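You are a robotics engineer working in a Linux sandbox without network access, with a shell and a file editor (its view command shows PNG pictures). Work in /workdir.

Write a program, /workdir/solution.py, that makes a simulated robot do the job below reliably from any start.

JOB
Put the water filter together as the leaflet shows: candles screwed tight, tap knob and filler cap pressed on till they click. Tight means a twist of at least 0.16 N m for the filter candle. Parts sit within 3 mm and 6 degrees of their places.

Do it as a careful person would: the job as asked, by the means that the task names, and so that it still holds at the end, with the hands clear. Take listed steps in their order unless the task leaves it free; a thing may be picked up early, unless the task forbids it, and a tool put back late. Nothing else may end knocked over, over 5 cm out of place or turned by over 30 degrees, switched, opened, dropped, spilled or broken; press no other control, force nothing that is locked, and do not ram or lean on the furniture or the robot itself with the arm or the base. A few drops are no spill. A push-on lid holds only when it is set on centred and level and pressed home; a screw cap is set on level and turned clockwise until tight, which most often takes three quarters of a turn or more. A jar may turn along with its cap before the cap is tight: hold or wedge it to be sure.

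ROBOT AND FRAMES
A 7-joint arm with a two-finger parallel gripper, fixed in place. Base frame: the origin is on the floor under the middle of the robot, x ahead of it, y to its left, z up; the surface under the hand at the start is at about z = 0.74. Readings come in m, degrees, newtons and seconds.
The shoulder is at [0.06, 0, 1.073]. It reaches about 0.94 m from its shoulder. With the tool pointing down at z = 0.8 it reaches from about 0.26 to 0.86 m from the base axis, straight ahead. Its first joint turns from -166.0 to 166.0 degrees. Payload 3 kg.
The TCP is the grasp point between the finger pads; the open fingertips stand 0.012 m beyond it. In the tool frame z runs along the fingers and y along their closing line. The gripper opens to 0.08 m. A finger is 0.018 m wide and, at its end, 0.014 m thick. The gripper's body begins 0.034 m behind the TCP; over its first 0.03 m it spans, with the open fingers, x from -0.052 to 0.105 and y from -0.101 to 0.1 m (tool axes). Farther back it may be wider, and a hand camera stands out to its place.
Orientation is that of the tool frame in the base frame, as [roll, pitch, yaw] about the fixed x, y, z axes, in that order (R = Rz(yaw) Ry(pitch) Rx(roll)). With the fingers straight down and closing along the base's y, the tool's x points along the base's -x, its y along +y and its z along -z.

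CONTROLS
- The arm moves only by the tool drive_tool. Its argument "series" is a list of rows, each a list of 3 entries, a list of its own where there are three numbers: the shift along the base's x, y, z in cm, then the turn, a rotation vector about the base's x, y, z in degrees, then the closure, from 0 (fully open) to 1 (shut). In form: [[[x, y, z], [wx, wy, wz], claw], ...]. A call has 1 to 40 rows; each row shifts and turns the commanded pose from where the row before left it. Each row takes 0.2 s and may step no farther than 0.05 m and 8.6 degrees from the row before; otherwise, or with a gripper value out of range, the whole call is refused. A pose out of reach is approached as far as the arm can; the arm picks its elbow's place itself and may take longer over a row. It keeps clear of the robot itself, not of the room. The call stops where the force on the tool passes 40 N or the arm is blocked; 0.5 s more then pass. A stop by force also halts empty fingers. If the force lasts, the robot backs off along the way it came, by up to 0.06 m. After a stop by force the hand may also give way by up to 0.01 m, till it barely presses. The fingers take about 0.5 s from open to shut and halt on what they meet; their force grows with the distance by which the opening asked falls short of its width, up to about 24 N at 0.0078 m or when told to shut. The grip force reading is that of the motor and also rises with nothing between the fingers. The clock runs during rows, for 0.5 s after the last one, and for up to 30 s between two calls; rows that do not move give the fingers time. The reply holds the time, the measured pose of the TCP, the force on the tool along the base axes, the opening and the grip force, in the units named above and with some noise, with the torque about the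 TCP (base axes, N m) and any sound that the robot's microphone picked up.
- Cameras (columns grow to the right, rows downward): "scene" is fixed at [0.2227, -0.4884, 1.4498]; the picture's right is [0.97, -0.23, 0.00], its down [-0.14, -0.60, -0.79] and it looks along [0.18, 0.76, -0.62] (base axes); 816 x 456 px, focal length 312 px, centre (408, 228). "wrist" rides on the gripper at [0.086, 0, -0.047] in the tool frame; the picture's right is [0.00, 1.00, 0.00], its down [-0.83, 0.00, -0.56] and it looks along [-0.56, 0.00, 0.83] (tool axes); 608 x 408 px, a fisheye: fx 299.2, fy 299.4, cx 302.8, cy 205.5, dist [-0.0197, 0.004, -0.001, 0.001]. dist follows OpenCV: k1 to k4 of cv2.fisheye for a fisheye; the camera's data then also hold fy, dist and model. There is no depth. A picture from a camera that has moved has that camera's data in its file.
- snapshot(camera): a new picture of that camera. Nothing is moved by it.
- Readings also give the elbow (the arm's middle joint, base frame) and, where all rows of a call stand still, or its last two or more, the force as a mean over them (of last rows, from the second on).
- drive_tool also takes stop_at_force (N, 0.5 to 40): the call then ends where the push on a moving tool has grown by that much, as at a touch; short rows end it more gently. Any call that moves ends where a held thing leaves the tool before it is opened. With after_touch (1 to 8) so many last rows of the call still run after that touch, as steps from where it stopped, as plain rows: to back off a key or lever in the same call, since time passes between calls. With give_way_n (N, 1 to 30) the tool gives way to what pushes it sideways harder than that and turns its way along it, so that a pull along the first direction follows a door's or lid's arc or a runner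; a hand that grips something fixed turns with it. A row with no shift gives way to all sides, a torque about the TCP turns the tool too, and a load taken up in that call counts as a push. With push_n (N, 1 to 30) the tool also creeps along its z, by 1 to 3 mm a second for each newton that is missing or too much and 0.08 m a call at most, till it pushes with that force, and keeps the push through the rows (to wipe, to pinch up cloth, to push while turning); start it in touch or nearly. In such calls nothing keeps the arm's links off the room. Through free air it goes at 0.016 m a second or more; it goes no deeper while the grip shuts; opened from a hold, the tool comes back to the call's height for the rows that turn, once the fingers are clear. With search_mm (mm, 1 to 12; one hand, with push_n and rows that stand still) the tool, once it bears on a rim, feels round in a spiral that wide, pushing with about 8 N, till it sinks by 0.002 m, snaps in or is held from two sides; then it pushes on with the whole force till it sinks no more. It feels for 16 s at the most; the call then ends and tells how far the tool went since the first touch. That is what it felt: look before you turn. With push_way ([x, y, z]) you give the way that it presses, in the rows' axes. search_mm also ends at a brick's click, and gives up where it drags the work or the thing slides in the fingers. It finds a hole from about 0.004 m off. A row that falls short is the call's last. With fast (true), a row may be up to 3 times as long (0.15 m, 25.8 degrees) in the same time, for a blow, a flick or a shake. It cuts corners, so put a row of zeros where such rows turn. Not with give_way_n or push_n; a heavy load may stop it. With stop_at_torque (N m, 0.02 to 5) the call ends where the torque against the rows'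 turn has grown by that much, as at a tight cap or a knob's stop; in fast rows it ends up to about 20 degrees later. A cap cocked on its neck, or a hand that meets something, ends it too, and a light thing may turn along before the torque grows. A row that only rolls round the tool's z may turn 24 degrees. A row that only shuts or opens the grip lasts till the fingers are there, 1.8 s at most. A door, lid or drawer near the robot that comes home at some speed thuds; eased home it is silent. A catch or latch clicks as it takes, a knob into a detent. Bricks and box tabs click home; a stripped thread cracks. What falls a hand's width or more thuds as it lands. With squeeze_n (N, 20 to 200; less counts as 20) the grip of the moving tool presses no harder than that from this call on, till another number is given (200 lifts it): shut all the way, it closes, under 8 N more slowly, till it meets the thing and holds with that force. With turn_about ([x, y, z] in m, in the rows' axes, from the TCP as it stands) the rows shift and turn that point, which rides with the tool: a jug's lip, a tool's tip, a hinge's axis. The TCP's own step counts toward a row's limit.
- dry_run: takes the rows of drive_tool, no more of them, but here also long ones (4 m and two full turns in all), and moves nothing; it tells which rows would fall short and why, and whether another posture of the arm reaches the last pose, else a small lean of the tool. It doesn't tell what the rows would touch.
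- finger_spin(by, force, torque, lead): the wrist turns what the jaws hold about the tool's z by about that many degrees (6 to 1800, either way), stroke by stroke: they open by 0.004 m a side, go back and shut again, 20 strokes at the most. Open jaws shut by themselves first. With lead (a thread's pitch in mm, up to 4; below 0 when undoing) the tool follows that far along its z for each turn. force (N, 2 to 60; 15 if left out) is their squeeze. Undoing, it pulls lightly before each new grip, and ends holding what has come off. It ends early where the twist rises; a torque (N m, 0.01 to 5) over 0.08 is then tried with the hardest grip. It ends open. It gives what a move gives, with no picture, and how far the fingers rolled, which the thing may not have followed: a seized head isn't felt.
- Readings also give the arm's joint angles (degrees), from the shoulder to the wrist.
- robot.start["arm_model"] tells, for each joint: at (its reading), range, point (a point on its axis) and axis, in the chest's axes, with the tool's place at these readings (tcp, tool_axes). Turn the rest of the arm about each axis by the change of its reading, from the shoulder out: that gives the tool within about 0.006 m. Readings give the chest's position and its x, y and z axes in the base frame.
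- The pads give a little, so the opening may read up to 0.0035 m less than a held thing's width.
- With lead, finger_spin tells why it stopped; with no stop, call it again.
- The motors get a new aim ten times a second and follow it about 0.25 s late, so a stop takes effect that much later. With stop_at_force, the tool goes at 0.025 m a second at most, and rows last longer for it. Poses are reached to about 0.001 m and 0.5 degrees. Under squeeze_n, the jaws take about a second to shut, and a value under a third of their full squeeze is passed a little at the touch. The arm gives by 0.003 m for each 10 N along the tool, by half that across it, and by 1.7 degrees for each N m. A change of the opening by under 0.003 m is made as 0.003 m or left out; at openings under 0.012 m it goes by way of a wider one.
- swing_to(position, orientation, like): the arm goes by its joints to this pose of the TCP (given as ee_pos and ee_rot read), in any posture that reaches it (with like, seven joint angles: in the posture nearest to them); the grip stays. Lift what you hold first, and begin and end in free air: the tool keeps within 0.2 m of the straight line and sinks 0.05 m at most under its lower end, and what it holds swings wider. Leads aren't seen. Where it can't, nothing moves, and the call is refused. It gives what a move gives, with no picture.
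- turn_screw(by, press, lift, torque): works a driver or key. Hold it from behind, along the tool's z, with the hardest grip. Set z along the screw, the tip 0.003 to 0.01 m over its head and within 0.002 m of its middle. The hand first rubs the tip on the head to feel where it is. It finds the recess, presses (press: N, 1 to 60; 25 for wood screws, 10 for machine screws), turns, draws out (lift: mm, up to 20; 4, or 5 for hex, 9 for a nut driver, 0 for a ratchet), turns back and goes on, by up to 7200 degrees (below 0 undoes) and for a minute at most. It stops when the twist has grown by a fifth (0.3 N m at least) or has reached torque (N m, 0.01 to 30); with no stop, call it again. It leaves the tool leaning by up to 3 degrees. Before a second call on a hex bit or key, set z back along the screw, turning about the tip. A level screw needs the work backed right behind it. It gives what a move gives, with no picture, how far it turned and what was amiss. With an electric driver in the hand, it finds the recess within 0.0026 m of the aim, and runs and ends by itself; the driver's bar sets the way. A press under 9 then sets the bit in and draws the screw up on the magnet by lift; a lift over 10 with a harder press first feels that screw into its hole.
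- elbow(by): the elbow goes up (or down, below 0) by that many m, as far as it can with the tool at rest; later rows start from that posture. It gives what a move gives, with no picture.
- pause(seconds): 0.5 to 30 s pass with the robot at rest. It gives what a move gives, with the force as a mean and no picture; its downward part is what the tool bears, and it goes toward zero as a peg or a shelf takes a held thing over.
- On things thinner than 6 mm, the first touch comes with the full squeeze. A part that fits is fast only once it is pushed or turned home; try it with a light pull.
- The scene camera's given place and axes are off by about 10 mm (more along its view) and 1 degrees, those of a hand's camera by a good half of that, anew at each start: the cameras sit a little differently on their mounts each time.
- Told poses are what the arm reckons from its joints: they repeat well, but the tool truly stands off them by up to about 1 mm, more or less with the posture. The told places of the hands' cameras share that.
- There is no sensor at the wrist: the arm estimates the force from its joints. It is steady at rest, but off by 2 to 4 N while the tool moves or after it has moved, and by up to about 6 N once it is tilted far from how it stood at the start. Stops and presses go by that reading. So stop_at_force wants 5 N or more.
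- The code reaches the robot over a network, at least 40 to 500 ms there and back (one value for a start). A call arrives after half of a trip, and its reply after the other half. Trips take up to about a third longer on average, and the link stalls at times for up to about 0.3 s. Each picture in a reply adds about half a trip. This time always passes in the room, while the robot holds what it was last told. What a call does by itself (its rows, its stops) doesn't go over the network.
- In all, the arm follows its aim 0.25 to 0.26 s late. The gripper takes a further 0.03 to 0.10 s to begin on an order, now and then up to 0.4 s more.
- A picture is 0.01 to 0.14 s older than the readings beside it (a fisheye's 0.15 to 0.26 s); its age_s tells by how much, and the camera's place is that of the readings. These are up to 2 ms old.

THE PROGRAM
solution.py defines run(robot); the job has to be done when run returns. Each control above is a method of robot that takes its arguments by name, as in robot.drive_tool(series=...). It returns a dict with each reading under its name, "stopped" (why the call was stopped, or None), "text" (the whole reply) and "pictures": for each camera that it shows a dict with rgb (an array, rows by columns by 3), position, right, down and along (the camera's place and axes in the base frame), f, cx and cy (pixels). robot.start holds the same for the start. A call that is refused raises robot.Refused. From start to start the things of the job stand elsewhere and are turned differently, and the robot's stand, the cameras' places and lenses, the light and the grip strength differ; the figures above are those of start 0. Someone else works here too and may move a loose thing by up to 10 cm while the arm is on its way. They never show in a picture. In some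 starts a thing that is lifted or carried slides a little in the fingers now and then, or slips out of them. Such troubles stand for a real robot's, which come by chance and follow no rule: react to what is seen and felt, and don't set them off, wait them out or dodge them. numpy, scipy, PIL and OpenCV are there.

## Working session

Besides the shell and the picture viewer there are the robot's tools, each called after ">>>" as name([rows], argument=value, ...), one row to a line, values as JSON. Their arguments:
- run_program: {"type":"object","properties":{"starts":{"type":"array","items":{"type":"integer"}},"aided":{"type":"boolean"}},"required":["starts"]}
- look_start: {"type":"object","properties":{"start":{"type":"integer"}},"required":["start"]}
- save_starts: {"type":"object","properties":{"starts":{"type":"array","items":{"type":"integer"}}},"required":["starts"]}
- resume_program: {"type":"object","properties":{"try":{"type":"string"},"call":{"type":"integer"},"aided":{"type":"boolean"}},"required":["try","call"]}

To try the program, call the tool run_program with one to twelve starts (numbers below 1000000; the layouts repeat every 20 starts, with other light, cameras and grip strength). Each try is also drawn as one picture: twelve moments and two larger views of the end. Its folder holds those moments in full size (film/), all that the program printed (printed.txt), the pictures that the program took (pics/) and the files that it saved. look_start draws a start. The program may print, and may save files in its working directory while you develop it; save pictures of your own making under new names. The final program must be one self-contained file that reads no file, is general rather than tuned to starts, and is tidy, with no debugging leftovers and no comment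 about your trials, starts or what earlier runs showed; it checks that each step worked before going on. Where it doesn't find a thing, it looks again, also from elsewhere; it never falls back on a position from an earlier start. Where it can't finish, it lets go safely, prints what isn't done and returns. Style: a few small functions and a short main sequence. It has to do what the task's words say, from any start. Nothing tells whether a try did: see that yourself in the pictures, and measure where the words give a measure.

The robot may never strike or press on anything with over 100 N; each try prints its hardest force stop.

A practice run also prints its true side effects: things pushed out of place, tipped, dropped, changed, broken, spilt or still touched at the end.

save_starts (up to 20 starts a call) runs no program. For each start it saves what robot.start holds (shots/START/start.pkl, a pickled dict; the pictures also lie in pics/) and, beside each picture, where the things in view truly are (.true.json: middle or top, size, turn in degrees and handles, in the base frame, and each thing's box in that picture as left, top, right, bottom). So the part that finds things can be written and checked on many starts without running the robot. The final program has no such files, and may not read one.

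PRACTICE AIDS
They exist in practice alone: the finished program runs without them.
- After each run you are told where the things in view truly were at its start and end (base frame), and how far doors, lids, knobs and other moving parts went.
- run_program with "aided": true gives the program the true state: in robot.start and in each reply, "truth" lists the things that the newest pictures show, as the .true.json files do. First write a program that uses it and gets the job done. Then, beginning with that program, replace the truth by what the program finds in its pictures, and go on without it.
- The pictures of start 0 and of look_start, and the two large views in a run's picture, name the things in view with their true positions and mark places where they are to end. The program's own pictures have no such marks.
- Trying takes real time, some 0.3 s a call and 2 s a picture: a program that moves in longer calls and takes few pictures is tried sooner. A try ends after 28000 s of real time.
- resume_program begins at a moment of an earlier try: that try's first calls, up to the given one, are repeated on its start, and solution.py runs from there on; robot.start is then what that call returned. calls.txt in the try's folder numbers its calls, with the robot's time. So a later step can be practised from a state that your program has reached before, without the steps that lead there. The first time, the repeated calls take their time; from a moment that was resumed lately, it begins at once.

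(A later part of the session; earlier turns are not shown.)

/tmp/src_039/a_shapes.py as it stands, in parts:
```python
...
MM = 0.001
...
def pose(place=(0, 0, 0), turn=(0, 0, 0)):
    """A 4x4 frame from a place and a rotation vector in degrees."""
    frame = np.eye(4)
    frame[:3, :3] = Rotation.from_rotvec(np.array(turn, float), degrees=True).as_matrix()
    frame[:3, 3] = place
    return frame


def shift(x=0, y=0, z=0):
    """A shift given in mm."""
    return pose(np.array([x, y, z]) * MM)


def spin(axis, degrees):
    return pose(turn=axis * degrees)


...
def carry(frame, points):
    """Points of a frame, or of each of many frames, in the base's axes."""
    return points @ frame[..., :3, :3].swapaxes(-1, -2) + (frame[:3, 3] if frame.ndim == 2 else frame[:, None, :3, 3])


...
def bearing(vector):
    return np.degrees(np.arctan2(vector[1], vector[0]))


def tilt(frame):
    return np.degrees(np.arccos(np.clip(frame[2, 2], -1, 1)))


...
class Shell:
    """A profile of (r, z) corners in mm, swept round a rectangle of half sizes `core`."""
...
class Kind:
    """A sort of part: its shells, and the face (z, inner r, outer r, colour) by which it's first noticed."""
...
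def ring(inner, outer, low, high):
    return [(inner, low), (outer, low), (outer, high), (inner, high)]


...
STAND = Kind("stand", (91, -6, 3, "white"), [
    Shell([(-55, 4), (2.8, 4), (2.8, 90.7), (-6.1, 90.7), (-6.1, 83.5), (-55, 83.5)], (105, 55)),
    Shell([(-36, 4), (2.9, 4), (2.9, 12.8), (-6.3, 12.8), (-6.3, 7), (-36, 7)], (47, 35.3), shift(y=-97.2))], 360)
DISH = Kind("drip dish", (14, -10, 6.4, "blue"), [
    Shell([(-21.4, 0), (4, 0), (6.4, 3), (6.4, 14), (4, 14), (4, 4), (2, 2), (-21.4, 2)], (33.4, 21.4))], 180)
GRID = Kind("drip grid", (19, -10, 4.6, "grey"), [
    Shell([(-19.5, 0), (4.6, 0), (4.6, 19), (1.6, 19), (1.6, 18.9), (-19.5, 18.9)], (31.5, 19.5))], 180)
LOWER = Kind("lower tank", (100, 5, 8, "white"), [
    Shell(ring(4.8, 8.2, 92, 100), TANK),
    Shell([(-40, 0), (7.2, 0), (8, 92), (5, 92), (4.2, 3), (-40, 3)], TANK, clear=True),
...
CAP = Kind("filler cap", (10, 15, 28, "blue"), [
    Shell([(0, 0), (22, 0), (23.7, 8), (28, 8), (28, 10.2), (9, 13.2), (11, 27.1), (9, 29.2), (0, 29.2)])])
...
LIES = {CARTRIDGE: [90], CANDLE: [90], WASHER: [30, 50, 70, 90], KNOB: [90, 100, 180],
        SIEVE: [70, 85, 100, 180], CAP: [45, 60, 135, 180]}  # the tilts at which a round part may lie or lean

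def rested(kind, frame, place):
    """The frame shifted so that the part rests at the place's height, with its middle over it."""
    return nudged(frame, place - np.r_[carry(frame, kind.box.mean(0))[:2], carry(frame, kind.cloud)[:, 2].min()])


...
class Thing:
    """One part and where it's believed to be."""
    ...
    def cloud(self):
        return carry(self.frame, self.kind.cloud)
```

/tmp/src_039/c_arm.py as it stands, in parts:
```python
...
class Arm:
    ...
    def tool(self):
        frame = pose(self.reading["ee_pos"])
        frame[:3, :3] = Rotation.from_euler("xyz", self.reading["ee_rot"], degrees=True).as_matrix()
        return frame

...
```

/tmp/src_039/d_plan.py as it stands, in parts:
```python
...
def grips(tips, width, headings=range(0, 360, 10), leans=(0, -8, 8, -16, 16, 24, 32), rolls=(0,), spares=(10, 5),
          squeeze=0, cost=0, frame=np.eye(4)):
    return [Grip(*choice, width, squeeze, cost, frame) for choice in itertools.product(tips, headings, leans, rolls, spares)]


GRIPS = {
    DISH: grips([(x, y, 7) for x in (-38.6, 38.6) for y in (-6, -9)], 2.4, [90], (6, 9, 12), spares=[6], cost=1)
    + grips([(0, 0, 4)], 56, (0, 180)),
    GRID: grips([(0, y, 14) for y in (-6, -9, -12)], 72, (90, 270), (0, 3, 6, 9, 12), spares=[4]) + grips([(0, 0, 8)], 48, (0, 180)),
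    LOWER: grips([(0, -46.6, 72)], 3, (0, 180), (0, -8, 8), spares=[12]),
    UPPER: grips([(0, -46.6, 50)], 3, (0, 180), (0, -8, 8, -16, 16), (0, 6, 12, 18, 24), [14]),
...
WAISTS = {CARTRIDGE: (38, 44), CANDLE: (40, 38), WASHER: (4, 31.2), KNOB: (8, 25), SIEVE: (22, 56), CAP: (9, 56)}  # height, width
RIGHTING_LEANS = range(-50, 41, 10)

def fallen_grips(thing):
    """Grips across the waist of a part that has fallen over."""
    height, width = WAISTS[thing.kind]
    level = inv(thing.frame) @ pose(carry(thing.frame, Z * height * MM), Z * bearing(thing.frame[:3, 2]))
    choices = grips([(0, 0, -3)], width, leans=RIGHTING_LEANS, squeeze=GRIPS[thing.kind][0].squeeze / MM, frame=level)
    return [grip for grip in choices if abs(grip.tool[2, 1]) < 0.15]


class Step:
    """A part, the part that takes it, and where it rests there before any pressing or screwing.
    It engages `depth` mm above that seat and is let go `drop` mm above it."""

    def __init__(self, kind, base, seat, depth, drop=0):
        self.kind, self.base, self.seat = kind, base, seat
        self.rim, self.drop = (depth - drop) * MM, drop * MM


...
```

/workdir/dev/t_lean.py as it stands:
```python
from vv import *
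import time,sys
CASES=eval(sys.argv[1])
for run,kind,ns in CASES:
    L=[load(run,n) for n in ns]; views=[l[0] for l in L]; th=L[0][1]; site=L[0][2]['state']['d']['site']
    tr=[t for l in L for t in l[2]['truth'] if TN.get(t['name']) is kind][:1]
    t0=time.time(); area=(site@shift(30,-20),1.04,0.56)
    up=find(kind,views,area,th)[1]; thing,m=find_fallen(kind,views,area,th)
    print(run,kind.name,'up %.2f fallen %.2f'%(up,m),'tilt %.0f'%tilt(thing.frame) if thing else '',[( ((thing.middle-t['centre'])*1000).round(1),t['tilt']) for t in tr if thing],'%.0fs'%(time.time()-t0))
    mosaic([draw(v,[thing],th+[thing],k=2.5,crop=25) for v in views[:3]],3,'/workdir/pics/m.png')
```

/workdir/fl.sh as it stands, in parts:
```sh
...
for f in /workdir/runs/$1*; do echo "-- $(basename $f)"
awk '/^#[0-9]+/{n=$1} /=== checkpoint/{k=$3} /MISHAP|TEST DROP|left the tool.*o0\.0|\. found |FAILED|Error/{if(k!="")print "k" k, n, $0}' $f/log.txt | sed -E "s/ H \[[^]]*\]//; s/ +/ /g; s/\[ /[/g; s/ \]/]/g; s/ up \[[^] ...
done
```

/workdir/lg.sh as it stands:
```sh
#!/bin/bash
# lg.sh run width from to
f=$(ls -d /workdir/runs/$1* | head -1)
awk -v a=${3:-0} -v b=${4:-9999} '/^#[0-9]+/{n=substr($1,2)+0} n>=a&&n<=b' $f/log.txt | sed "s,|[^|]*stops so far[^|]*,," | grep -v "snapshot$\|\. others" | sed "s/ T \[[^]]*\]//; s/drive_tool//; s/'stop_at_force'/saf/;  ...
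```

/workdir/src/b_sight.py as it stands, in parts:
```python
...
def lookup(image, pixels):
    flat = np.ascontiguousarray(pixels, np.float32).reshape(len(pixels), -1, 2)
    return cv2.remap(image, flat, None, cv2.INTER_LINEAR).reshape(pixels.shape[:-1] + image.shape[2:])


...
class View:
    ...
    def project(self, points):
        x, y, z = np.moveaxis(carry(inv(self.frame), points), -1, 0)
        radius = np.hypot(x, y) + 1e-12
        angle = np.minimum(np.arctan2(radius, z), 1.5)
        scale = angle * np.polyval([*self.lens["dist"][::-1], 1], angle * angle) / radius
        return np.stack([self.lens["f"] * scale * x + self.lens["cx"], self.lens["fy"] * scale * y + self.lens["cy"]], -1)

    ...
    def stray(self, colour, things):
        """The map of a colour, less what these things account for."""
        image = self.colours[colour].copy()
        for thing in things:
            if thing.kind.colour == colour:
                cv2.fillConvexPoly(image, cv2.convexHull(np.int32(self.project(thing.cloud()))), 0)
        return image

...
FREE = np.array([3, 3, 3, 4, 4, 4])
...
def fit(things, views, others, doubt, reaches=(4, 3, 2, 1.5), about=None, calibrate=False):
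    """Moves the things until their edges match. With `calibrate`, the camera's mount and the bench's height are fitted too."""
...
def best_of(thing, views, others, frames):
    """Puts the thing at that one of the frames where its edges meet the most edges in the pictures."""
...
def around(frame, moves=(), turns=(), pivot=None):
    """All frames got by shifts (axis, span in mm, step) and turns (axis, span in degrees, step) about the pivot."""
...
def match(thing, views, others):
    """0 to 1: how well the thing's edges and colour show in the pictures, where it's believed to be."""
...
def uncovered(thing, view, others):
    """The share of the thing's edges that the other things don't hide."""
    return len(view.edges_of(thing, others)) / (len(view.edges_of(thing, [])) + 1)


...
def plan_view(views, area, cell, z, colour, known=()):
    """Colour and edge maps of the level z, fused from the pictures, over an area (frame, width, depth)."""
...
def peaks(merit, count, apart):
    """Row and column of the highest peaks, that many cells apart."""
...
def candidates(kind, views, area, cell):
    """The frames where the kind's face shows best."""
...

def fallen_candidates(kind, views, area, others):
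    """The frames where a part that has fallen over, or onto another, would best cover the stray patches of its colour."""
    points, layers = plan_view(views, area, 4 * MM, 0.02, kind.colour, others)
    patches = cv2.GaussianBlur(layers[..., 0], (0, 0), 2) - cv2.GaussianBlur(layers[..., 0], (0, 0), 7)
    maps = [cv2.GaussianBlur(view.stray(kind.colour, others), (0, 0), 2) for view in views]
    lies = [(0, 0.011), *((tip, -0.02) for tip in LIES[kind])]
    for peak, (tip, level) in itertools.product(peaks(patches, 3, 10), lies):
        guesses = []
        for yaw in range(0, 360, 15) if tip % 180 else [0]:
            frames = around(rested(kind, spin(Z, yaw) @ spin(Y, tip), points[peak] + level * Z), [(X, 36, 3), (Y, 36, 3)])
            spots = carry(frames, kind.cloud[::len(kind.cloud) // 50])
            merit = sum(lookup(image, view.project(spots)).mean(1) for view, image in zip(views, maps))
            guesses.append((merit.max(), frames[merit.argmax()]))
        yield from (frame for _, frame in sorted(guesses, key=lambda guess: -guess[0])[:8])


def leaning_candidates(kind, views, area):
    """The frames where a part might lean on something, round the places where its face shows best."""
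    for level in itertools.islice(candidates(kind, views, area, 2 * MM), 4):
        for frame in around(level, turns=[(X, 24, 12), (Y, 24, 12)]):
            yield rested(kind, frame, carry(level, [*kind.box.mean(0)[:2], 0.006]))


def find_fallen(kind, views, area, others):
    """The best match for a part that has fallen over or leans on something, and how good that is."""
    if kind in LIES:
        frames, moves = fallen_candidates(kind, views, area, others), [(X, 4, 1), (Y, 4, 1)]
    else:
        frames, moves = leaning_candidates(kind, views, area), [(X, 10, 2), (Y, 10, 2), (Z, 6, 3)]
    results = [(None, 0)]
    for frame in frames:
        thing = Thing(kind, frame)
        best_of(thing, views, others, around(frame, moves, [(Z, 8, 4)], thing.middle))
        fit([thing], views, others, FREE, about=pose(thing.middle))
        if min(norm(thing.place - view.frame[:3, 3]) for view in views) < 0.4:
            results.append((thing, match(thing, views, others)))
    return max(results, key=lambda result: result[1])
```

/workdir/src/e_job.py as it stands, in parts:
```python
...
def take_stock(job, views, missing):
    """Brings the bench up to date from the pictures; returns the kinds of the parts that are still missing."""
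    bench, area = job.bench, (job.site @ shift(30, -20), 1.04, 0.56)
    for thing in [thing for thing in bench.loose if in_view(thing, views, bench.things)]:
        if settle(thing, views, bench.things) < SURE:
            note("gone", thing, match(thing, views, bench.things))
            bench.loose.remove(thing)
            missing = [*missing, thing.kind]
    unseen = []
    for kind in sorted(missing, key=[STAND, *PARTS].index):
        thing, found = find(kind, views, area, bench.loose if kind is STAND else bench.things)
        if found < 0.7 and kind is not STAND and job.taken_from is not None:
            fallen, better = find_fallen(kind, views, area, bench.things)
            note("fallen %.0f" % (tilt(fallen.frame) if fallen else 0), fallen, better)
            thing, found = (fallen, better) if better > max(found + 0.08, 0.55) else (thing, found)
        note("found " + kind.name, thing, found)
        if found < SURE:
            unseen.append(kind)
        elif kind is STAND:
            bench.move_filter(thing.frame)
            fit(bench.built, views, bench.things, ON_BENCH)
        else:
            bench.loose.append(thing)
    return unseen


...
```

View /workdir/pics/m.png

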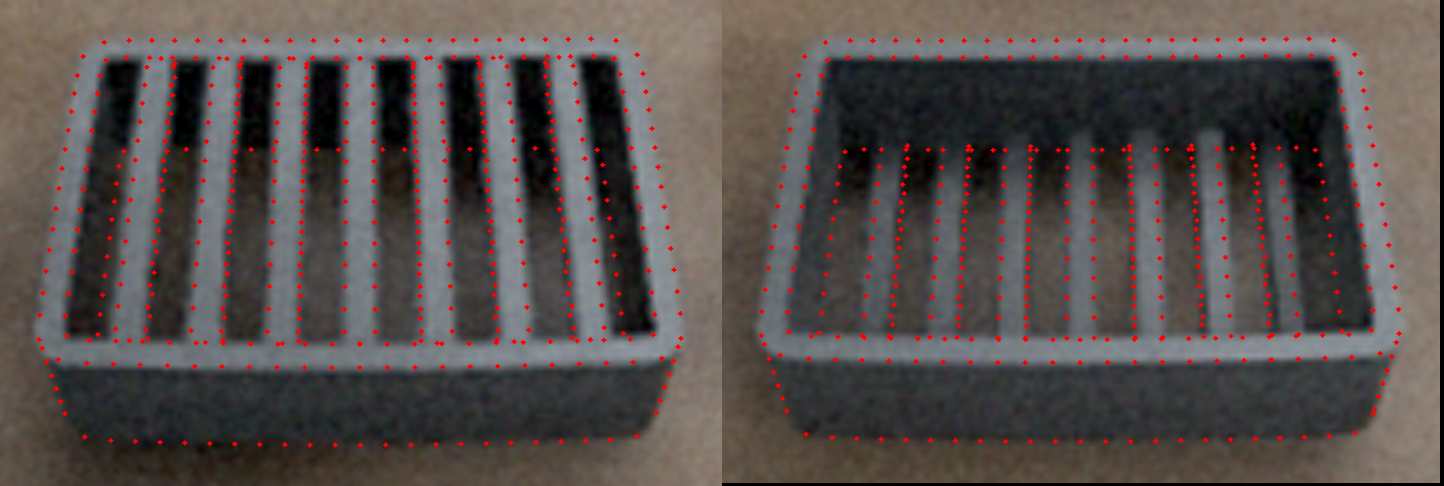

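```bash
cd /workdir; python3 - <<'EOF'
p='src/a_shapes.py'; s=open(p).read()
old=s[s.index('GRID = Kind('):s.index('LOWER = Kind(')]
s=s.replace(old,'''GRID = Kind("drip grid", (19, -10, 4.6, "grey"), [
    Shell(ring(1.6, 4.6, 0, 19), (31.5, 19.5)),
    *(Shell(ring(-1.8, 0, 16, 19), (1.8, 21), shift(8.7 * bar)) for bar in range(-3, 4))], 180)
''')
s=s.replace('''SIEVE: [70, 85, 100, 180], CAP: [45, 60, 135, 180]}  # the tilts at which a round part may lie or lean''',
'''SIEVE: [70, 85, 100, 180], CAP: [45, 60, 135, 180], DISH: [90, 180], GRID: [90, 180]}  # tilts at which a part may lie''')
open(p,'w').write(s)

p='src/b_sight.py'; s=open(p).read()
s=s.replace("if thing.kind.colour == colour:","if colour in (thing.kind.colour, \"grey\"):")
old=s[s.index('def fallen_candidates('):]
new='''def fallen_candidates(kind, views, area, others):
    """The frames where a part that has fallen over, or onto another, would best cover the stray patches of its colour."""
    points, layers = plan_view(views, area, 4 * MM, 0.02, kind.colour, others)
    patches = cv2.GaussianBlur(layers[..., 0], (0, 0), 2) - cv2.GaussianBlur(layers[..., 0], (0, 0), 7)
    maps = [cv2.GaussianBlur(view.stray(kind.colour, others), (0, 0), 2) for view in views]
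    lies = [(spin(Y, tip), -0.02) for tip in LIES[kind]] + [(spin(X, 90), -0.02) if kind.period else (np.eye(4), 0.011)]
    for peak, (lie, level) in itertools.product(peaks(patches, 3, 10), lies):
        guesses = []
        for yaw in range(0, 360, 15) if round(tilt(lie)) % 180 or kind.period else [0]:
            frames = around(rested(kind, spin(Z, yaw) @ lie, points[peak] + level * Z), [(X, 36, 3), (Y, 36, 3)])
            spots = carry(frames, kind.cloud[::len(kind.cloud) // 50])
            merit = sum(lookup(image, view.project(spots)).mean(1) for view, image in zip(views, maps))
            guesses.append((merit.max(), frames[merit.argmax()]))
        for _, frame in sorted(guesses, key=lambda guess: -guess[0])[:8]:
            yield frame, [(X, 4, 1), (Y, 4, 1)]


def leaning_candidates(kind, views, area):
    """The frames where an oblong part might lean on something, either way up, round the places where its face shows best."""
    for level in itertools.islice(candidates(kind, views, area, 2 * MM), 3):
        for flip in (0, 180) if kind in LIES else [0]:
            for frame in around(level @ spin(X, flip), turns=[(X, 24, 12), (Y, 24, 12)]):
                yield rested(kind, frame, carry(level, [*kind.box.mean(0)[:2], 0.006])), [(X, 10, 2), (Y, 10, 2), (Z, 6, 3)]


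def find_fallen(kind, views, area, others):
    """The best match for a part that has fallen over or leans on something, and how good that is."""
    results = [(None, 0)]
    for frame, moves in itertools.chain(fallen_candidates(kind, views, area, others) if kind in LIES else [],
                                        leaning_candidates(kind, views, area) if kind.period else []):
        thing = Thing(kind, frame)
        best_of(thing, views, others, around(frame, moves, [(Z, 8, 4)], thing.middle))
        fit([thing], views, others, FREE, about=pose(thing.middle))
        if any(norm(thing.place - view.frame[:3, 3]) < 0.4 and uncovered(thing, view, others) > 0.55 for view in views):
            results.append((thing, match(thing, views, others)))
    return max(results, key=lambda result: result[1])
'''
open(p,'w').write(s.replace(old,new))

p='src/d_plan.py'; s=open(p).read()
old=s[s.index('def fallen_grips('):s.index('class Step:')]
new='''def fallen_grips(thing):
    """Grips across the waist of a round part that has fallen over, or across the sides of an oblong one."""
    if not thing.kind.period:
        height, width = WAISTS[thing.kind]
        level = inv(thing.frame) @ pose(carry(thing.frame, Z * height * MM), Z * bearing(thing.frame[:3, 2]))
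        choices = grips([(0, 0, -3)], width, leans=RIGHTING_LEANS, squeeze=GRIPS[thing.kind][0].squeeze / MM, frame=level)
        return [grip for grip in choices if abs(grip.tool[2, 1]) < 0.15]
    choices = []
    for across, width in zip(thing.frame[:3, :2].T, 2 * thing.kind.box[1] / MM):
        if width < 74 and abs(across[2]) < 0.5:
            level = pose(thing.middle, Z * (bearing(across) - 90)) @ spin(X, np.degrees(np.arcsin(across[2])))
            choices += grips([(0, 0, 2)], width, (0, 180), RIGHTING_LEANS, frame=inv(thing.frame) @ level)
    return choices


'''
open(p,'w').write(s.replace(old,new))
EOF
cd dev; python3 t_lean.py "[('039_start78',DISH,[37,39,43]),('039_start75',DISH,[38,40,42]),('040_start82',GRID,[74,76,78]),('040_start86',GRID,[82,84,86]),('040_start87',GRID,[74,76,80]),('040_start83',GRID,[77,79,81]),('040_start89',GRID,[80,82,84]),('040_start88',GRID,[79,81,85])]"; python3 t_fallen.py
```

```text
039_start78 drip dish up 0.39 fallen 0.72 tilt 179 [(array([-0.2,  0.7,  2.8]), 180)] 31s
039_start75 drip dish up 0.45 fallen 0.75 tilt 165 [(array([-0.8, -0.9,  1. ]), 18)] 29s
040_start82 drip grid up 0.61 fallen 0.88 tilt 180 [(array([-0.3,  0.4,  0.9]), 180)] 33s
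040_start86 drip grid up 0.15 fallen 0.84 tilt 90 [(array([-0.1, -0.2, -0.6]), 90)] 20s
040_start87 drip grid up 0.13 fallen 0.75 tilt 28 [(array([ 0.2, -0.2, -0.8]), 28)] 28s
040_start83 drip grid up 0.83 fallen 0.83 tilt 0 [(array([ 0.8, -0.1,  0.7]), 0)] 33s
040_start89 drip grid up 0.60 fallen 0.86 tilt 180 [(array([0.2, 0.3, 0.4]), 180)] 31s
040_start88 drip grid up 0.63 fallen 0.90 tilt 180 [(array([0.6, 0.1, 0.3]), 180)] 30s
026_start49 filter candle up 0.18 fallen 0.79 tilt 91 [(array([-0.9, -0.3, -0.1]), 91)] 2s
026_start49 filter candle up 0.27 fallen 0.86 tilt 91 [(array([-0.6, -0. ,  0.7]), 91)] 3s
026_start44 filler sieve up 0.45 fallen 0.34 tilt 2 [(array([-28.8,  10.8,  30.6]), 180)] 2s
026_start44 filler sieve up 0.31 fallen 0.85 tilt 180 [(array([-0.2, -0.1,  0.2]), 180)] 2s
026_start44 filler sieve up 0.34 fallen 0.86 tilt 179 [(array([ 0.2, -0.2,  0.5]), 180)] 6s
026_start45 sealing washer up 0.39 fallen 0.82 tilt 51 [(array([ 1.1, -0.2, -0.4]), 51)] 2s
026_start45 sealing washer up 0.47 fallen 0.77 tilt 51 [(array([ 1. , -0.4, -0.4]), 51)] 3s
```

```bash
cd /workdir; python3 - <<'EOF'
p='src/b_sight.py'; s=open(p).read()
s=s.replace('''    results = [(None, 0)]
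    for frame, moves''','''    results = []
    for frame, moves''')
s=s.replace("return max(results, key=lambda result: result[1])","return max(results, key=lambda result: result[1] - tilt(result[0].frame) / 1000, default=(None, 0))")
open(p,'w').write(s)
p='src/e_job.py'; s=open(p).read()
s=s.replace("if found < 0.7 and kind is not STAND","if found < 0.75 and kind is not STAND")
open(p,'w').write(s)
EOF
cd dev; python3 t_lean.py "[('039_start75',DISH,[38,40,42]),('039_start75',DISH,[44,46,48,50,52,54])]"; cd ..; ./build.sh dev "DROP=[0,1]\nLAST=2"
```

```text
039_start75 drip dish up 0.45 fallen 0.73 tilt 18 [(array([-0.1, -0.4, -0.8]), 18)] 27s
039_start75 drip dish up 0.48 fallen 0.67 tilt 16 [(array([-0.6, -0.7, -1.5]), 18)] 38s
```

>>> run_program(starts=[82,86,87,88,89,90], aided=true)

```text
start 82: the program ran to its end; ended at 417 s after 148 calls; force stops 0; side effects: none; picture: runs/041_start82/film.png
truly, at the start (base frame, m): drip dish middle [0.315, 0.495, 0.747], turned -12.0 degrees; drip grid middle [0.423, 0.366, 0.749], turned -45.0 degrees; clear lower tank middle [0.206, 0.706, 0.79], turned -46.0 degrees; mineral cartridge middle [0.348, 0.616, 0.778], turned -38.0 degrees; blue upper tank middle [0.391, 0.839, 0.778], turned -19.0 degrees; red sealing washer middle [0.52, 0.37, 0.744], turned -42.0 degrees; red sealing washer middle [0.595, 0.301, 0.744], turned -45.0 degrees; red sealing washer middle [0.685, 0.241, 0.744], turned -41.0 degrees; filter cover middle [0.723, 0.43, 0.762], turned -54.0 degrees; green filler sieve middle [0.494, 0.283, 0.755], turned -60.0 degrees; blue tap knob middle [0.601, 0.152, 0.749], turned -46.0 degrees; filter candle middle [0.604, 0.373, 0.777], turned -56.0 degrees; filter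 candle middle [0.662, 0.324, 0.777], turned -48.0 degrees; filter candle middle [0.731, 0.274, 0.777], turned -54.0 degrees; blue filler cap middle [0.577, 0.232, 0.754], turned -39.0 degrees
truly, at the end (base frame, m): drip dish middle [0.447, 0.504, 0.754], turned -45.0 degrees; drip grid middle [0.447, 0.504, 0.76], turned -44.0 degrees; clear lower tank middle [0.206, 0.706, 0.79], turned -46.0 degrees; mineral cartridge middle [0.348, 0.616, 0.778], turned -38.0 degrees; blue upper tank middle [0.391, 0.839, 0.778], turned -19.0 degrees; red sealing washer middle [0.52, 0.37, 0.744], turned -42.0 degrees; red sealing washer middle [0.595, 0.301, 0.744], turned -45.0 degrees; red sealing washer middle [0.685, 0.241, 0.744], turned -41.0 degrees; filter cover middle [0.723, 0.43, 0.762], turned -54.0 degrees; green filler sieve middle [0.494, 0.283, 0.755], turned -60.0 degrees; blue tap knob middle [0.601, 0.152, 0.749], turned -46.0 degrees; filter candle middle [0.604, 0.373, 0.777], turned -56.0 degrees; filter candle middle [0.662, 0.324, 0.777], turned -48.0 degrees; filter candle middle [0.731, 0.274, 0.777], turned -54.0 degrees; blue filler cap middle [0.577, 0.232, 0.754], turned -39.0 degrees
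DONE

start 86: the program ran to its end; ended at 240 s after 103 calls; force stops 0; side effects: none; picture: runs/041_start86/film.png
truly, at the start (base frame, m): drip dish middle [0.327, 0.456, 0.747], turned -33.0 degrees; drip grid middle [0.43, 0.364, 0.749], turned -53.0 degrees; clear lower tank middle [0.206, 0.69, 0.79], turned -24.0 degrees; mineral cartridge middle [0.272, 0.53, 0.778], turned -47.0 degrees; blue upper tank middle [0.409, 0.819, 0.778], turned -42.0 degrees; red sealing washer middle [0.546, 0.352, 0.744], turned -29.0 degrees; red sealing washer middle [0.59, 0.295, 0.744], turned -43.0 degrees; red sealing washer middle [0.652, 0.28, 0.744], turned -53.0 degrees; filter cover middle [0.774, 0.469, 0.762], turned -38.0 degrees; green filler sieve middle [0.49, 0.289, 0.755], turned -37.0 degrees; blue tap knob middle [0.618, 0.135, 0.749], turned -56.0 degrees; filter candle middle [0.609, 0.394, 0.777], turned -57.0 degrees; filter candle middle [0.667, 0.361, 0.777], turned -64.0 degrees; filter candle middle [0.753, 0.281, 0.777], turned -22.0 degrees; blue filler cap middle [0.543, 0.227, 0.754], turned -43.0 degrees
truly, at the end (base frame, m): drip dish middle [0.447, 0.504, 0.754], turned -45.0 degrees; drip grid middle [0.447, 0.505, 0.76], turned -45.0 degrees; clear lower tank middle [0.206, 0.69, 0.79], turned -24.0 degrees; mineral cartridge middle [0.272, 0.53, 0.778], turned -47.0 degrees; blue upper tank middle [0.409, 0.819, 0.778], turned -42.0 degrees; red sealing washer middle [0.546, 0.352, 0.744], turned -29.0 degrees; red sealing washer middle [0.59, 0.295, 0.744], turned -43.0 degrees; red sealing washer middle [0.652, 0.28, 0.744], turned -53.0 degrees; filter cover middle [0.774, 0.469, 0.762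], turned -38.0 degrees; green filler sieve middle [0.49, 0.289, 0.755], turned -37.0 degrees; blue tap knob middle [0.618, 0.135, 0.749], turned -56.0 degrees; filter candle middle [0.609, 0.394, 0.777], turned -57.0 degrees; filter candle middle [0.667, 0.361, 0.777], turned -64.0 degrees; filter candle middle [0.753, 0.281, 0.777], turned -22.0 degrees; blue filler cap middle [0.543, 0.227, 0.754], turned -43.0 degrees
DONE

start 87: the program ran to its end; ended at 653 s after 235 calls; force stops 0; side effects: none; picture: runs/041_start87/film.png
truly, at the start (base frame, m): drip dish middle [0.348, 0.464, 0.747], turned -57.0 degrees; drip grid middle [0.444, 0.388, 0.749], turned -37.0 degrees; clear lower tank middle [0.188, 0.668, 0.79], turned -53.0 degrees; mineral cartridge middle [0.252, 0.525, 0.778], turned -61.0 degrees; blue upper tank middle [0.39, 0.817, 0.778], turned -39.0 degrees; red sealing washer middle [0.55, 0.354, 0.744], turned -21.0 degrees; red sealing washer middle [0.595, 0.301, 0.744], turned -45.0 degrees; red sealing washer middle [0.678, 0.267, 0.744], turned -48.0 degrees; filter cover middle [0.71, 0.431, 0.762], turned -42.0 degrees; green filler sieve middle [0.474, 0.298, 0.755], turned -48.0 degrees; blue tap knob middle [0.646, 0.144, 0.749], turned -12.0 degrees; filter candle middle [0.586, 0.404, 0.777], turned -32.0 degrees; filter candle middle [0.655, 0.329, 0.777], turned -29.0 degrees; filter candle middle [0.766, 0.275, 0.777], turned -46.0 degrees; blue filler cap middle [0.57, 0.235, 0.754], turned -49.0 degrees
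truly, at the end (base frame, m): drip dish middle [0.447, 0.504, 0.754], turned -45.0 degrees; drip grid middle [0.447, 0.504, 0.76], turned -45.0 degrees; clear lower tank middle [0.188, 0.668, 0.79], turned -53.0 degrees; mineral cartridge middle [0.252, 0.525, 0.778], turned -61.0 degrees; blue upper tank middle [0.39, 0.817, 0.778], turned -39.0 degrees; red sealing washer middle [0.55, 0.354, 0.744], turned -21.0 degrees; red sealing washer middle [0.595, 0.301, 0.744], turned -45.0 degrees; red sealing washer middle [0.678, 0.267, 0.744], turned -48.0 degrees; filter cover middle [0.71, 0.431, 0.762], turned -42.0 degrees; green filler sieve middle [0.474, 0.298, 0.755], turned -48.0 degrees; blue tap knob middle [0.646, 0.144, 0.749], turned -12.0 degrees; filter candle middle [0.586, 0.404, 0.777], turned -32.0 degrees; filter candle middle [0.655, 0.329, 0.777], turned -29.0 degrees; filter candle middle [0.766, 0.275, 0.777], turned -46.0 degrees; blue filler cap middle [0.57, 0.235, 0.754], turned -49.0 degrees
DONE

start 88: the program ran to its end; ended at 292 s after 117 calls; force stops 0; side effects: none; picture: runs/041_start88/film.png
truly, at the start (base frame, m): drip dish middle [0.291, 0.5, 0.747], turned -42.0 degrees; drip grid middle [0.373, 0.419, 0.749], turned -33.0 degrees; clear lower tank middle [0.206, 0.681, 0.79], turned -39.0 degrees; mineral cartridge middle [0.317, 0.59, 0.778], turned -63.0 degrees; blue upper tank middle [0.4, 0.793, 0.778], turned -71.0 degrees; red sealing washer middle [0.546, 0.33, 0.744], turned -49.0 degrees; red sealing washer middle [0.507, 0.271, 0.744], turned -13.0 degrees; red sealing washer middle [0.617, 0.317, 0.744], turned -21.0 degrees; filter cover middle [0.762, 0.395, 0.762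], turned -36.0 degrees; green filler sieve middle [0.441, 0.336, 0.755], turned -58.0 degrees; blue tap knob middle [0.625, 0.193, 0.749], turned -42.0 degrees; filter candle middle [0.573, 0.416, 0.777], turned -43.0 degrees; filter candle middle [0.618, 0.46, 0.777], turned -61.0 degrees; filter candle middle [0.701, 0.299, 0.777], turned -61.0 degrees; blue filler cap middle [0.557, 0.226, 0.754], turned -46.0 degrees
truly, at the end (base frame, m): drip dish middle [0.446, 0.503, 0.754], turned -45.0 degrees; drip grid middle [0.446, 0.504, 0.76], turned -45.0 degrees; clear lower tank middle [0.206, 0.681, 0.79], turned -39.0 degrees; mineral cartridge middle [0.317, 0.59, 0.778], turned -63.0 degrees; blue upper tank middle [0.4, 0.793, 0.778], turned -71.0 degrees; red sealing washer middle [0.546, 0.33, 0.744], turned -49.0 degrees; red sealing washer middle [0.507, 0.271, 0.744], turned -13.0 degrees; red sealing washer middle [0.617, 0.317, 0.744], turned -21.0 degrees; filter cover middle [0.762, 0.395, 0.762], turned -36.0 degrees; green filler sieve middle [0.441, 0.336, 0.755], turned -58.0 degrees; blue tap knob middle [0.625, 0.193, 0.749], turned -42.0 degrees; filter candle middle [0.573, 0.416, 0.777], turned -43.0 degrees; filter candle middle [0.618, 0.46, 0.777], turned -61.0 degrees; filter candle middle [0.701, 0.299, 0.777], turned -61.0 degrees; blue filler cap middle [0.557, 0.226, 0.754], turned -46.0 degrees
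DONE

start 89: the program ran to its end; ended at 773 s after 244 calls; force stops 0; side effects: none; picture: runs/041_start89/film.png
truly, at the start (base frame, m): drip dish middle [0.575, 0.098, 0.747], turned -81.0 degrees; drip grid middle [0.56, -0.023, 0.749], turned -101.0 degrees; clear lower tank middle [0.656, 0.359, 0.79], turned -89.0 degrees; mineral cartridge middle [0.625, 0.193, 0.778], turned -70.0 degrees; blue upper tank middle [0.852, 0.279, 0.778], turned -84.0 degrees; red sealing washer middle [0.712, -0.129, 0.744], turned -104.0 degrees; red sealing washer middle [0.654, -0.184, 0.744], turned -93.0 degrees; red sealing washer middle [0.651, -0.264, 0.744], turned -87.0 degrees; filter cover middle [0.842, -0.272, 0.762], turned -87.0 degrees; green filler sieve middle [0.545, -0.138, 0.755], turned -98.0 degrees; blue tap knob middle [0.602, -0.352, 0.749], turned -98.0 degrees; filter candle middle [0.775, -0.126, 0.777], turned -94.0 degrees; filter candle middle [0.737, -0.229, 0.777], turned -98.0 degrees; filter candle middle [0.674, -0.339, 0.777], turned -77.0 degrees; blue filler cap middle [0.566, -0.247, 0.754], turned -86.0 degrees; filter stand middle [0.73, 0.04, 0.785], turned -90.0 degrees
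truly, at the end (base frame, m): drip dish middle [0.673, 0.04, 0.754], turned -90.0 degrees; drip grid middle [0.673, 0.04, 0.76], turned -90.0 degrees; clear lower tank middle [0.656, 0.359, 0.79], turned -89.0 degrees; mineral cartridge middle [0.625, 0.193, 0.778], turned -70.0 degrees; blue upper tank middle [0.852, 0.279, 0.778], turned -84.0 degrees; red sealing washer middle [0.712, -0.129, 0.744], turned -104.0 degrees; red sealing washer middle [0.654, -0.184, 0.744], turned -93.0 degrees; red sealing washer middle [0.651, -0.264, 0.744], turned -87.0 degrees; filter cover middle [0.842, -0.272, 0.762], turned -87.0 degrees; green filler sieve middle [0.545, -0.138, 0.755], turned -98.0 degrees; blue tap knob middle [0.602, -0.352, 0.749], turned -98.0 degrees; filter candle middle [0.775, -0.126, 0.777], turned -94.0 degrees; filter candle middle [0.737, -0.229, 0.777], turned -98.0 degrees; filter candle middle [0.674, -0.339, 0.777], turned -77.0 degrees; blue filler cap middle [0.566, -0.247, 0.754], turned -86.0 degrees; filter stand middle [0.73, 0.04, 0.785], turned -90.0 degrees
DONE

start 90: the program ran to its end; ended at 884 s after 262 calls; force stops 0; side effects: none; picture: runs/041_start90/film.png
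truly, at the start (base frame, m): drip dish middle [0.33, 0.451, 0.747], turned -50.0 degrees; drip grid middle [0.42, 0.358, 0.749], turned -61.0 degrees; clear lower tank middle [0.178, 0.674, 0.79], turned -39.0 degrees; mineral cartridge middle [0.258, 0.535, 0.778], turned -21.0 degrees; blue upper tank middle [0.407, 0.808, 0.778], turned -66.0 degrees; red sealing washer middle [0.583, 0.373, 0.744], turned -42.0 degrees; red sealing washer middle [0.619, 0.298, 0.744], turned -48.0 degrees; red sealing washer middle [0.709, 0.27, 0.744], turned -73.0 degrees; filter cover middle [0.761, 0.474, 0.762], turned -46.0 degrees; green filler sieve middle [0.499, 0.304, 0.755], turned -40.0 degrees; blue tap knob middle [0.682, 0.155, 0.749], turned -71.0 degrees; filter candle middle [0.602, 0.436, 0.777], turned -35.0 degrees; filter candle middle [0.665, 0.342, 0.777], turned -42.0 degrees; filter candle middle [0.761, 0.32, 0.777], turned -36.0 degrees; blue filler cap middle [0.545, 0.227, 0.754], turned -49.0 degrees
truly, at the end (base frame, m): drip dish middle [0.447, 0.504, 0.754], turned -45.0 degrees; drip grid middle [0.448, 0.505, 0.76], turned -45.0 degrees; clear lower tank middle [0.178, 0.674, 0.79], turned -39.0 degrees; mineral cartridge middle [0.258, 0.535, 0.778], turned -21.0 degrees; blue upper tank middle [0.407, 0.808, 0.778], turned -66.0 degrees; red sealing washer middle [0.304, 0.445, 0.744], turned -64.0 degrees; red sealing washer middle [0.619, 0.298, 0.744], turned -48.0 degrees; red sealing washer middle [0.709, 0.27, 0.744], turned -73.0 degrees; filter cover middle [0.761, 0.474, 0.762], turned -46.0 degrees; green filler sieve middle [0.499, 0.304, 0.755], turned -40.0 degrees; blue tap knob middle [0.682, 0.155, 0.749], turned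 -71.0 degrees; filter candle middle [0.379, 0.371, 0.777], turned -66.0 degrees; filter candle middle [0.665, 0.342, 0.777], turned -42.0 degrees; filter candle middle [0.761, 0.32, 0.777], turned -36.0 degrees; blue filler cap middle [0.545, 0.227, 0.754], turned -49.0 degrees
SKIPPED 1 the hand has no room to take the drip grid
DONE
```

```bash
cd /workdir; for s in 82 86 87 88 89 90; do echo "-- $s"; awk '/^#[0-9]+/{n=$1} /=== checkpoint/{k=$3} /MISHAP|TEST DROP|\. found |FAILED|\. load|\. seated/{if(k=="1")print n, $0}' runs/041_start$s/log.txt | sed -E "s/ H \[[^]]*\]//; s/ +/ /g; s/\[ /[/g; s/ \]/]/g; s/ up \[[^]]*\]//; s/ \. found [a-z]+ [a-z]+/ f/; s/ \. MISHAP ([a-z]+).*/ MISHAP/; s/\. load.*grid m([0-9.]*).*(tilt.*)/L\1 \2/; s/\. seated.*grid m([-0-9.]*).*(tilt.*)/S\1 \2/; s/m0\./m/; s/\.[0-9]([] ])/\1/g; s/TEST DROP.* ([a-z]+) \[.*/DROP/; s/#[0-9]+ #/#/; s/tilt /t/; s/grid //" | tr '\n' '|'; echo; done
```

```text
-- 82
#70 L0.80 t0|#72 DROP|#73 MISHAP|#75 S-0.01 t180|#77 S-0.01 t180|#83 f m86 S [14 -193 19] yaw 2 err [0 0. 0] t180|#91 L0.84 t180|#95 L0.79 t90|#104 f m70 S [-96 -206 36] yaw 29 err [0 0 0] t90|#112 L0.73 t90|#114 L0.78 t21|#123 f m86 S [18 -226 0.] yaw -14 err [-0 0 0] t0|#130 L0.77 t0|#132 L0.74 t1|#139 L0.79 t1|#143 S0.85 t0|
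-- 86
#68 L0.60 t0|#70 DROP|#71 MISHAP|#73 S-0.04 t0|#75 S-0.03 t0|#81 f m81 S [75 -192. 0.] yaw -5 err [0 0 -0] t0|#89 L0.59 t0|#91 L0.61 t1|#94 L0.61 t1|#98 S0.80 t0|
-- 87
#76 L0.69 t0|#78 DROP|#79 MISHAP|#81 S0.01 t28|#83 S0.04 t28|#89 f m76 S [22 -136 10] yaw 23 err [-0 -0 -0] t28|#99 MISHAP|#101 S-0.02 t28|#103 S0.05 t28|#111 f m78 S [22 -136 10] yaw 23 err [-0. -0 -0] t28|#122 MISHAP|#124 S0.01 t28|#126 S0.08 t28|#134 f m78 S [22 -136 10] yaw 23 err [0. -0 -0] t28|#144 MISHAP|#146 S-0.01 t28|#148 S0.08 t28|#156 f m78 S [22 -136 10] yaw 23 err [-0 -0 -0] t28|#166 MISHAP|#168 S0.01 t28|#170 S0.10 t28|#178 f m78 S [22 -136 10] yaw 23 err [-0 -0 -0] t28|#187 L0.66 t28|#191 L0.70 t1|#200 f m84 S [-45 -225 -0.] yaw -35 err [0. 0 -0] t0|#207 L0.66 t0|#209 L0.65 t1|#221 L0.73 t0|#223 L0.72 t1|#226 L0.72 t1|#230 S0.82 t0|
-- 88
#72 L0.82 t0|#74 DROP|#75 MISHAP|#77 S-0.03 t0|#79 S-0.02 t0|#87 f m76 S [12 -201 0.] yaw 10 err [4 -2 -0.] t0|#89 MISHAP|#96 f m76 S [4 -203 0.] yaw 10 err [-2 1 -0.] t0|#104 L0.82 t0|#106 L0.81 t0|#108 L0.82 t0|#112 S0.81 t0|
-- 89
#67 L0.74 t0|#69 DROP|#70 MISHAP|#72 S-0.01 t28|#74 S-0.02 t28|#80 f m76 S [17 -140 11] yaw 4 err [-0 0 -1.] t28|#88 MISHAP|#90 S0.14 t28|#94 S0.05 t28|#102 f m79 S [17 -140 10] yaw 4 err [-0 0 -1] t28|#110 MISHAP|#112 S-0.03 t28|#116 S0.08 t28|#124 f m80 S [18. -141 11] yaw 4 err [-0 0 -0] t28|#132 MISHAP|#134 S-0.01 t28|#138 S0.13 t28|#146 f m79 S [17 -140 11] yaw 4 err [-0 0 -0] t28|#153 L0.77 t29|#157 L0.83 t0|#166 f m80 S [135 -134 0.] yaw -70 err [-0 0 -0] t0|#173 MISHAP|#180 f m81 S [135 -134 0.] yaw -70 err [-0 0 -0] t0|#188 MISHAP|#195 f m82 S [135 -134 0] yaw -70 err [-0 0 -0] t0|#201 MISHAP|#208 f m83 S [135 -134 0] yaw -70 err [-0 0 -0] t0|#217 L0.77 t0|#219 L0.73 t0|#231 L0.78 t0|#233 L0.78 t1|#237 L0.79 t1|#241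 S0.85 t0|
-- 90
#68 L0.67 t0|#70 DROP|#71 MISHAP|#73 S-0.06 t180|#75 S-0.01 t180|#81 f m82 S [6 -196 20] yaw 175 err [1 0 2] t180|#88 L0.65 t180|#90 L0.78 t180|#99 f m84 S [343 -149 20] yaw 55 err [0 -0 1] t180|#107 L0.77 t180|#109 L0.81 t179|#118 f m85 S [-15 -224 20] yaw 54 err [1 0 3.] t180|#125 L0.78 t180|#127 L0.79 t179|#136 f m85 S [344 -148 20.] yaw -124 err [0 0 2] t180|#143 L0.77 t180|#145 L0.79 t180|#154 f m86 S [-14 -224. 20] yaw 54 err [0 0. 2] t180|#162 L0.80 t180|#164 L0.80 t178|#173 f m83 S [344 -149 20] yaw 54 err [1 -0 2] t180|#180 L0.77 t180|#182 L0.81 t179|#191 f m86 S [-15 -224 19] yaw 54 err [1 0 2] t180|#198 L0.75 t180|#200 L0.75 t180|#209 f m65 S [344 -149 -0.] yaw 55 err [0 -0 1] t180|#216 L0.35 t177|#218 L0.36 t180|#220 L0.35 t180|#224 S0.42 t180|#226 S0.38 t180|#232 f m61 S [2 -92 1] yaw -0 err [4 -0. -7] t180|#239 . load 0 1 px 0.00 candle m68 S [158. -35 30] yaw -0 err [0 -0 1] t0|#241 . load 0 0 px 0.00 candle m69 S [46 -239 40.] yaw -30 err [0 -0 1.] t1|#252 . load 0 0 px 0.00 washer m71 S [188 -93 30] yaw -0 err [0 0 0] t0|#254 . load 1 0 px 0.06 washer m62 S [-59 -238 39] yaw -23 err [0. 1 0] t0|#258 FAILED step 1 the hand has no room to take the drip grid|
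```

```bash
cd /workdir; ./lg.sh 041_start89 200 81 88; ./lg.sh 041_start89 200 167 173;  ./lg.sh 041_start87 200 90 99; ./lg.sh 041_start88 200 87 89; ./lg.sh 041_start90 200 202 210
```

```text
#81 {} t233 p [0.6175, 0.0193, 0.8645] F [-1.2, 0.1, 1.2] o68.0 
 . confirm rival 0.00 grid m0.58 S [12.5 -141.5 11.1] up [2. -27.1] yaw 4.3 H [-7.1 45.1 106.1] err [-1.2 5.7 -1.] tilt 28
#83 {saf: 6} t239 p [0.6157, 0.0255, 0.7731] F [-0.2, 1.0, 0.1] o68.0  22: FORCE
 . confirm rival 0.00 grid m0.62 S [14.2 -141.6 11.1] up [2.1 -27.1] yaw 4.4 H [1. 0.9 26.1] err [-1.3 4. -1.] tilt 28
 . joint grid m0.53 S [14.2 -141.5 11.1] up [2. -27.1] yaw 4.3 H [1. 0.8 26.2] err [-1.1 4.1 -1.] tilt 28
#85 {saf: 6} t241 p [0.6156, 0.0255, 0.773] F [0.3, -0.1, 0.4] o68.0  2: FORCE
 . confirm rival 0.00 grid m0.59 S [14.4 -141.7 11.1] up [2.1 -27.1] yaw 4.3 H [1.2 0.8 26.] err [-1.3 3.8 -1.] tilt 28
 . joint grid m0.52 S [14.3 -141.5 11.1] up [2. -27.1] yaw 4.3 H [1.1 0.7 26.1] err [-1.2 4. -1.] tilt 28
#87 {saf: 6} t244 p [0.6156, 0.0255, 0.773] F [-2.8, -0.1, 3.7] o68.0  2: FORCE
 . confirm rival 0.00 grid m0.84 S [18.1 -141.3 11.1] up [2. -27.1] yaw 4.3 H [4.9 0.8 26.1] err [-1. 0.1 -1.] tilt 28
 . MISHAP grid m0.00 S [18.1 -141.3 11.1] up [2. -27.1] yaw 4.3 H [4.9 0.8 26.1] err [-1. 0.1 -1.] tilt 28
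#167 {} t521 p [0.6363, -0.095, 0.8657] F [-0.5, 1.4, -0.1] o68.0 
 . confirm rival 0.75 grid m0.75 S [135. -134.1 0.] up [0. 0.] yaw -70.0 H [2.4 0.6 127.1] err [-0.2 0.6 -0.9] tilt 0
#169 {saf: 6} t528 p [0.635, -0.0946, 0.7579] F [0.0, 0.4, 1.1] o68.0 
 . confirm rival 0.56 grid m0.55 S [133.4 -130.1 0.] up [0. -0.] yaw -69.9 H [-3.9 -0.6 19.3] err [3.8 2.2 -0.9] tilt 0
#171 {saf: 6} t531 p [0.6379, -0.0944, 0.7579] F [-1.1, 1.2, 1.2] o68.0 
#172 {saf: 6} t534 p [0.6387, -0.0936, 0.7585] F [-1.1, 1.6, 0.4] o68.0 
 . confirm rival 0.80 grid m0.56 S [133.3 -130.4 0.] up [0. -0.] yaw -70.0 H [0.2 -0.1 19.9] err [3.5 2.3 -0.9] tilt 0
 . MISHAP grid m0.00 S [133.4 -130.1 0.] up [0. -0.] yaw -69.9 H [-0.1 -0.3 19.9] err [3.8 2.2 -0.9] tilt 0
#90 {} t250 p [0.4295, 0.4491, 0.8664] F [-0.6, 0.5, -0.3] o67.7 
#91 swing_to {} t251 p [0.4305, 0.4491, 0.9264] F [0.0, 1.9, -1.3] o67.7 
#92 {} t252 p [0.4303, 0.4498, 0.8665] F [-0.6, -0.6, -0.8] o67.7 
 . confirm rival 0.17 grid m0.78 S [22.8 -136.6 10.8] up [10.5 -24.8] yaw 23.1 H [0.2 45.5 107.5] err [0.1 -0.8 -0.4] tilt 28
#94 {saf: 6} t258 p [0.4299, 0.4498, 0.7735] F [-0.4, -0.4, -0.6] o67.7  23: FORCE
 . confirm rival 0.00 grid m0.76 S [22.6 -136.8 10.8] up [10.6 -24.8] yaw 23.4 H [0.6 1.5 25.6] err [-0.1 -0.8 -0.4] tilt 28
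 . joint grid m0.78 S [22.8 -136.7 10.8] up [10.5 -24.8] yaw 23.2 H [0.8 1.5 25.6] err [0.1 -0.8 -0.4] tilt 28
#96 {saf: 6} t260 p [0.4297, 0.4498, 0.7735] F [-1.0, -0.4, 0.0] o67.7 | 4: FORCE
 . confirm rival 0.00 grid m0.79 S [22.6 -136.7 10.8] up [10.6 -24.8] yaw 23.3 H [0.9 1.4 25.6] err [-0.1 -0.7 -0.4] tilt 28
 . joint grid m0.78 S [22.8 -136.7 10.8] up [10.5 -24.8] yaw 23.1 H [1.1 1.4 25.6] err [0.1 -0.8 -0.4] tilt 28
#98 {saf: 6} t261 p [0.4296, 0.4494, 0.7735] F [-1.1, -0.3, -0.1] o67.7 | 3: FORCE
 . confirm rival 0.00 grid m0.78 S [22.7 -136.8 10.8] up [10.5 -24.8] yaw 23.3 H [0.8 1.2 25.8] err [-0.1 -0.8 -0.4] tilt 28
 . joint grid m0.77 S [22.8 -136.7 10.8] up [10.5 -24.8] yaw 23.1 H [1. 1.1 25.8] err [0. -0.8 -0.4] tilt 28
 . MISHAP grid m0.00 S [22.8 -136.7 10.8] up [10.5 -24.8] yaw 23.1 H [1. 1.1 25.8] err [0. -0.8 -0.4] tilt 28
 . found drip grid grid m0.76 S [12.9 -201.9 0.] up [0. 0.] yaw 10.1 H [-73.8 90.4 190.5] err [4.2 -2.9 -0.] tilt 0
#88 {} t230 p [0.3743, 0.4088, 0.8667] F [0.5, 1.1, 0.3] o80.1 
 . confirm rival 0.90 grid m0.61 S [13. -201.6 0.] up [0. 0.] yaw 10.5 H [5.7 -0.1 127.9] err [4.5 -2.7 -0.] tilt 0
 . MISHAP grid m0.00 S [12.9 -201.9 0.] up [0. 0.] yaw 10.1 H [6. -0. 127.9] err [4.2 -2.9 -0.] tilt 0
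#202 {} t694 p [0.6547, 0.2228, 0.765] F [0.1, 1.6, 0.1] o77.3 
#203 {} t696 p [0.6545, 0.2228, 0.8151] F [0.1, 0.7, -1.5] o77.3 
#204 {} t702 p [0.6404, 0.2351, 0.9302] F [0.7, 1.1, -0.4] o77.3 
#206 {} t707 p [0.643, 0.2069, 0.9298] F [-0.5, 1.8, 0.0] o77.3 
#208 {} t711 p [0.6714, 0.2092, 0.9301] F [-0.6, 0.7, -1.3] o77.3 
 . fallen 1 grid m0.64 S [344.3 -149.3 -0.5] up [0.7 0.6] yaw 55.7 H [-22.3 -0.7 189.7] err [0.4 -0.1 0.9] tilt 180
 . found drip grid grid m0.65 S [344.6 -149.1 -0.] up [0. 0.] yaw 55.5 H [-22. -0.9 189.1] err [0.5 -0.1 1.4] tilt 180
#210 {} t745 p [0.6591, 0.2076, 0.8682] F [0.7, 1.3, 0.8] o77.3 
```

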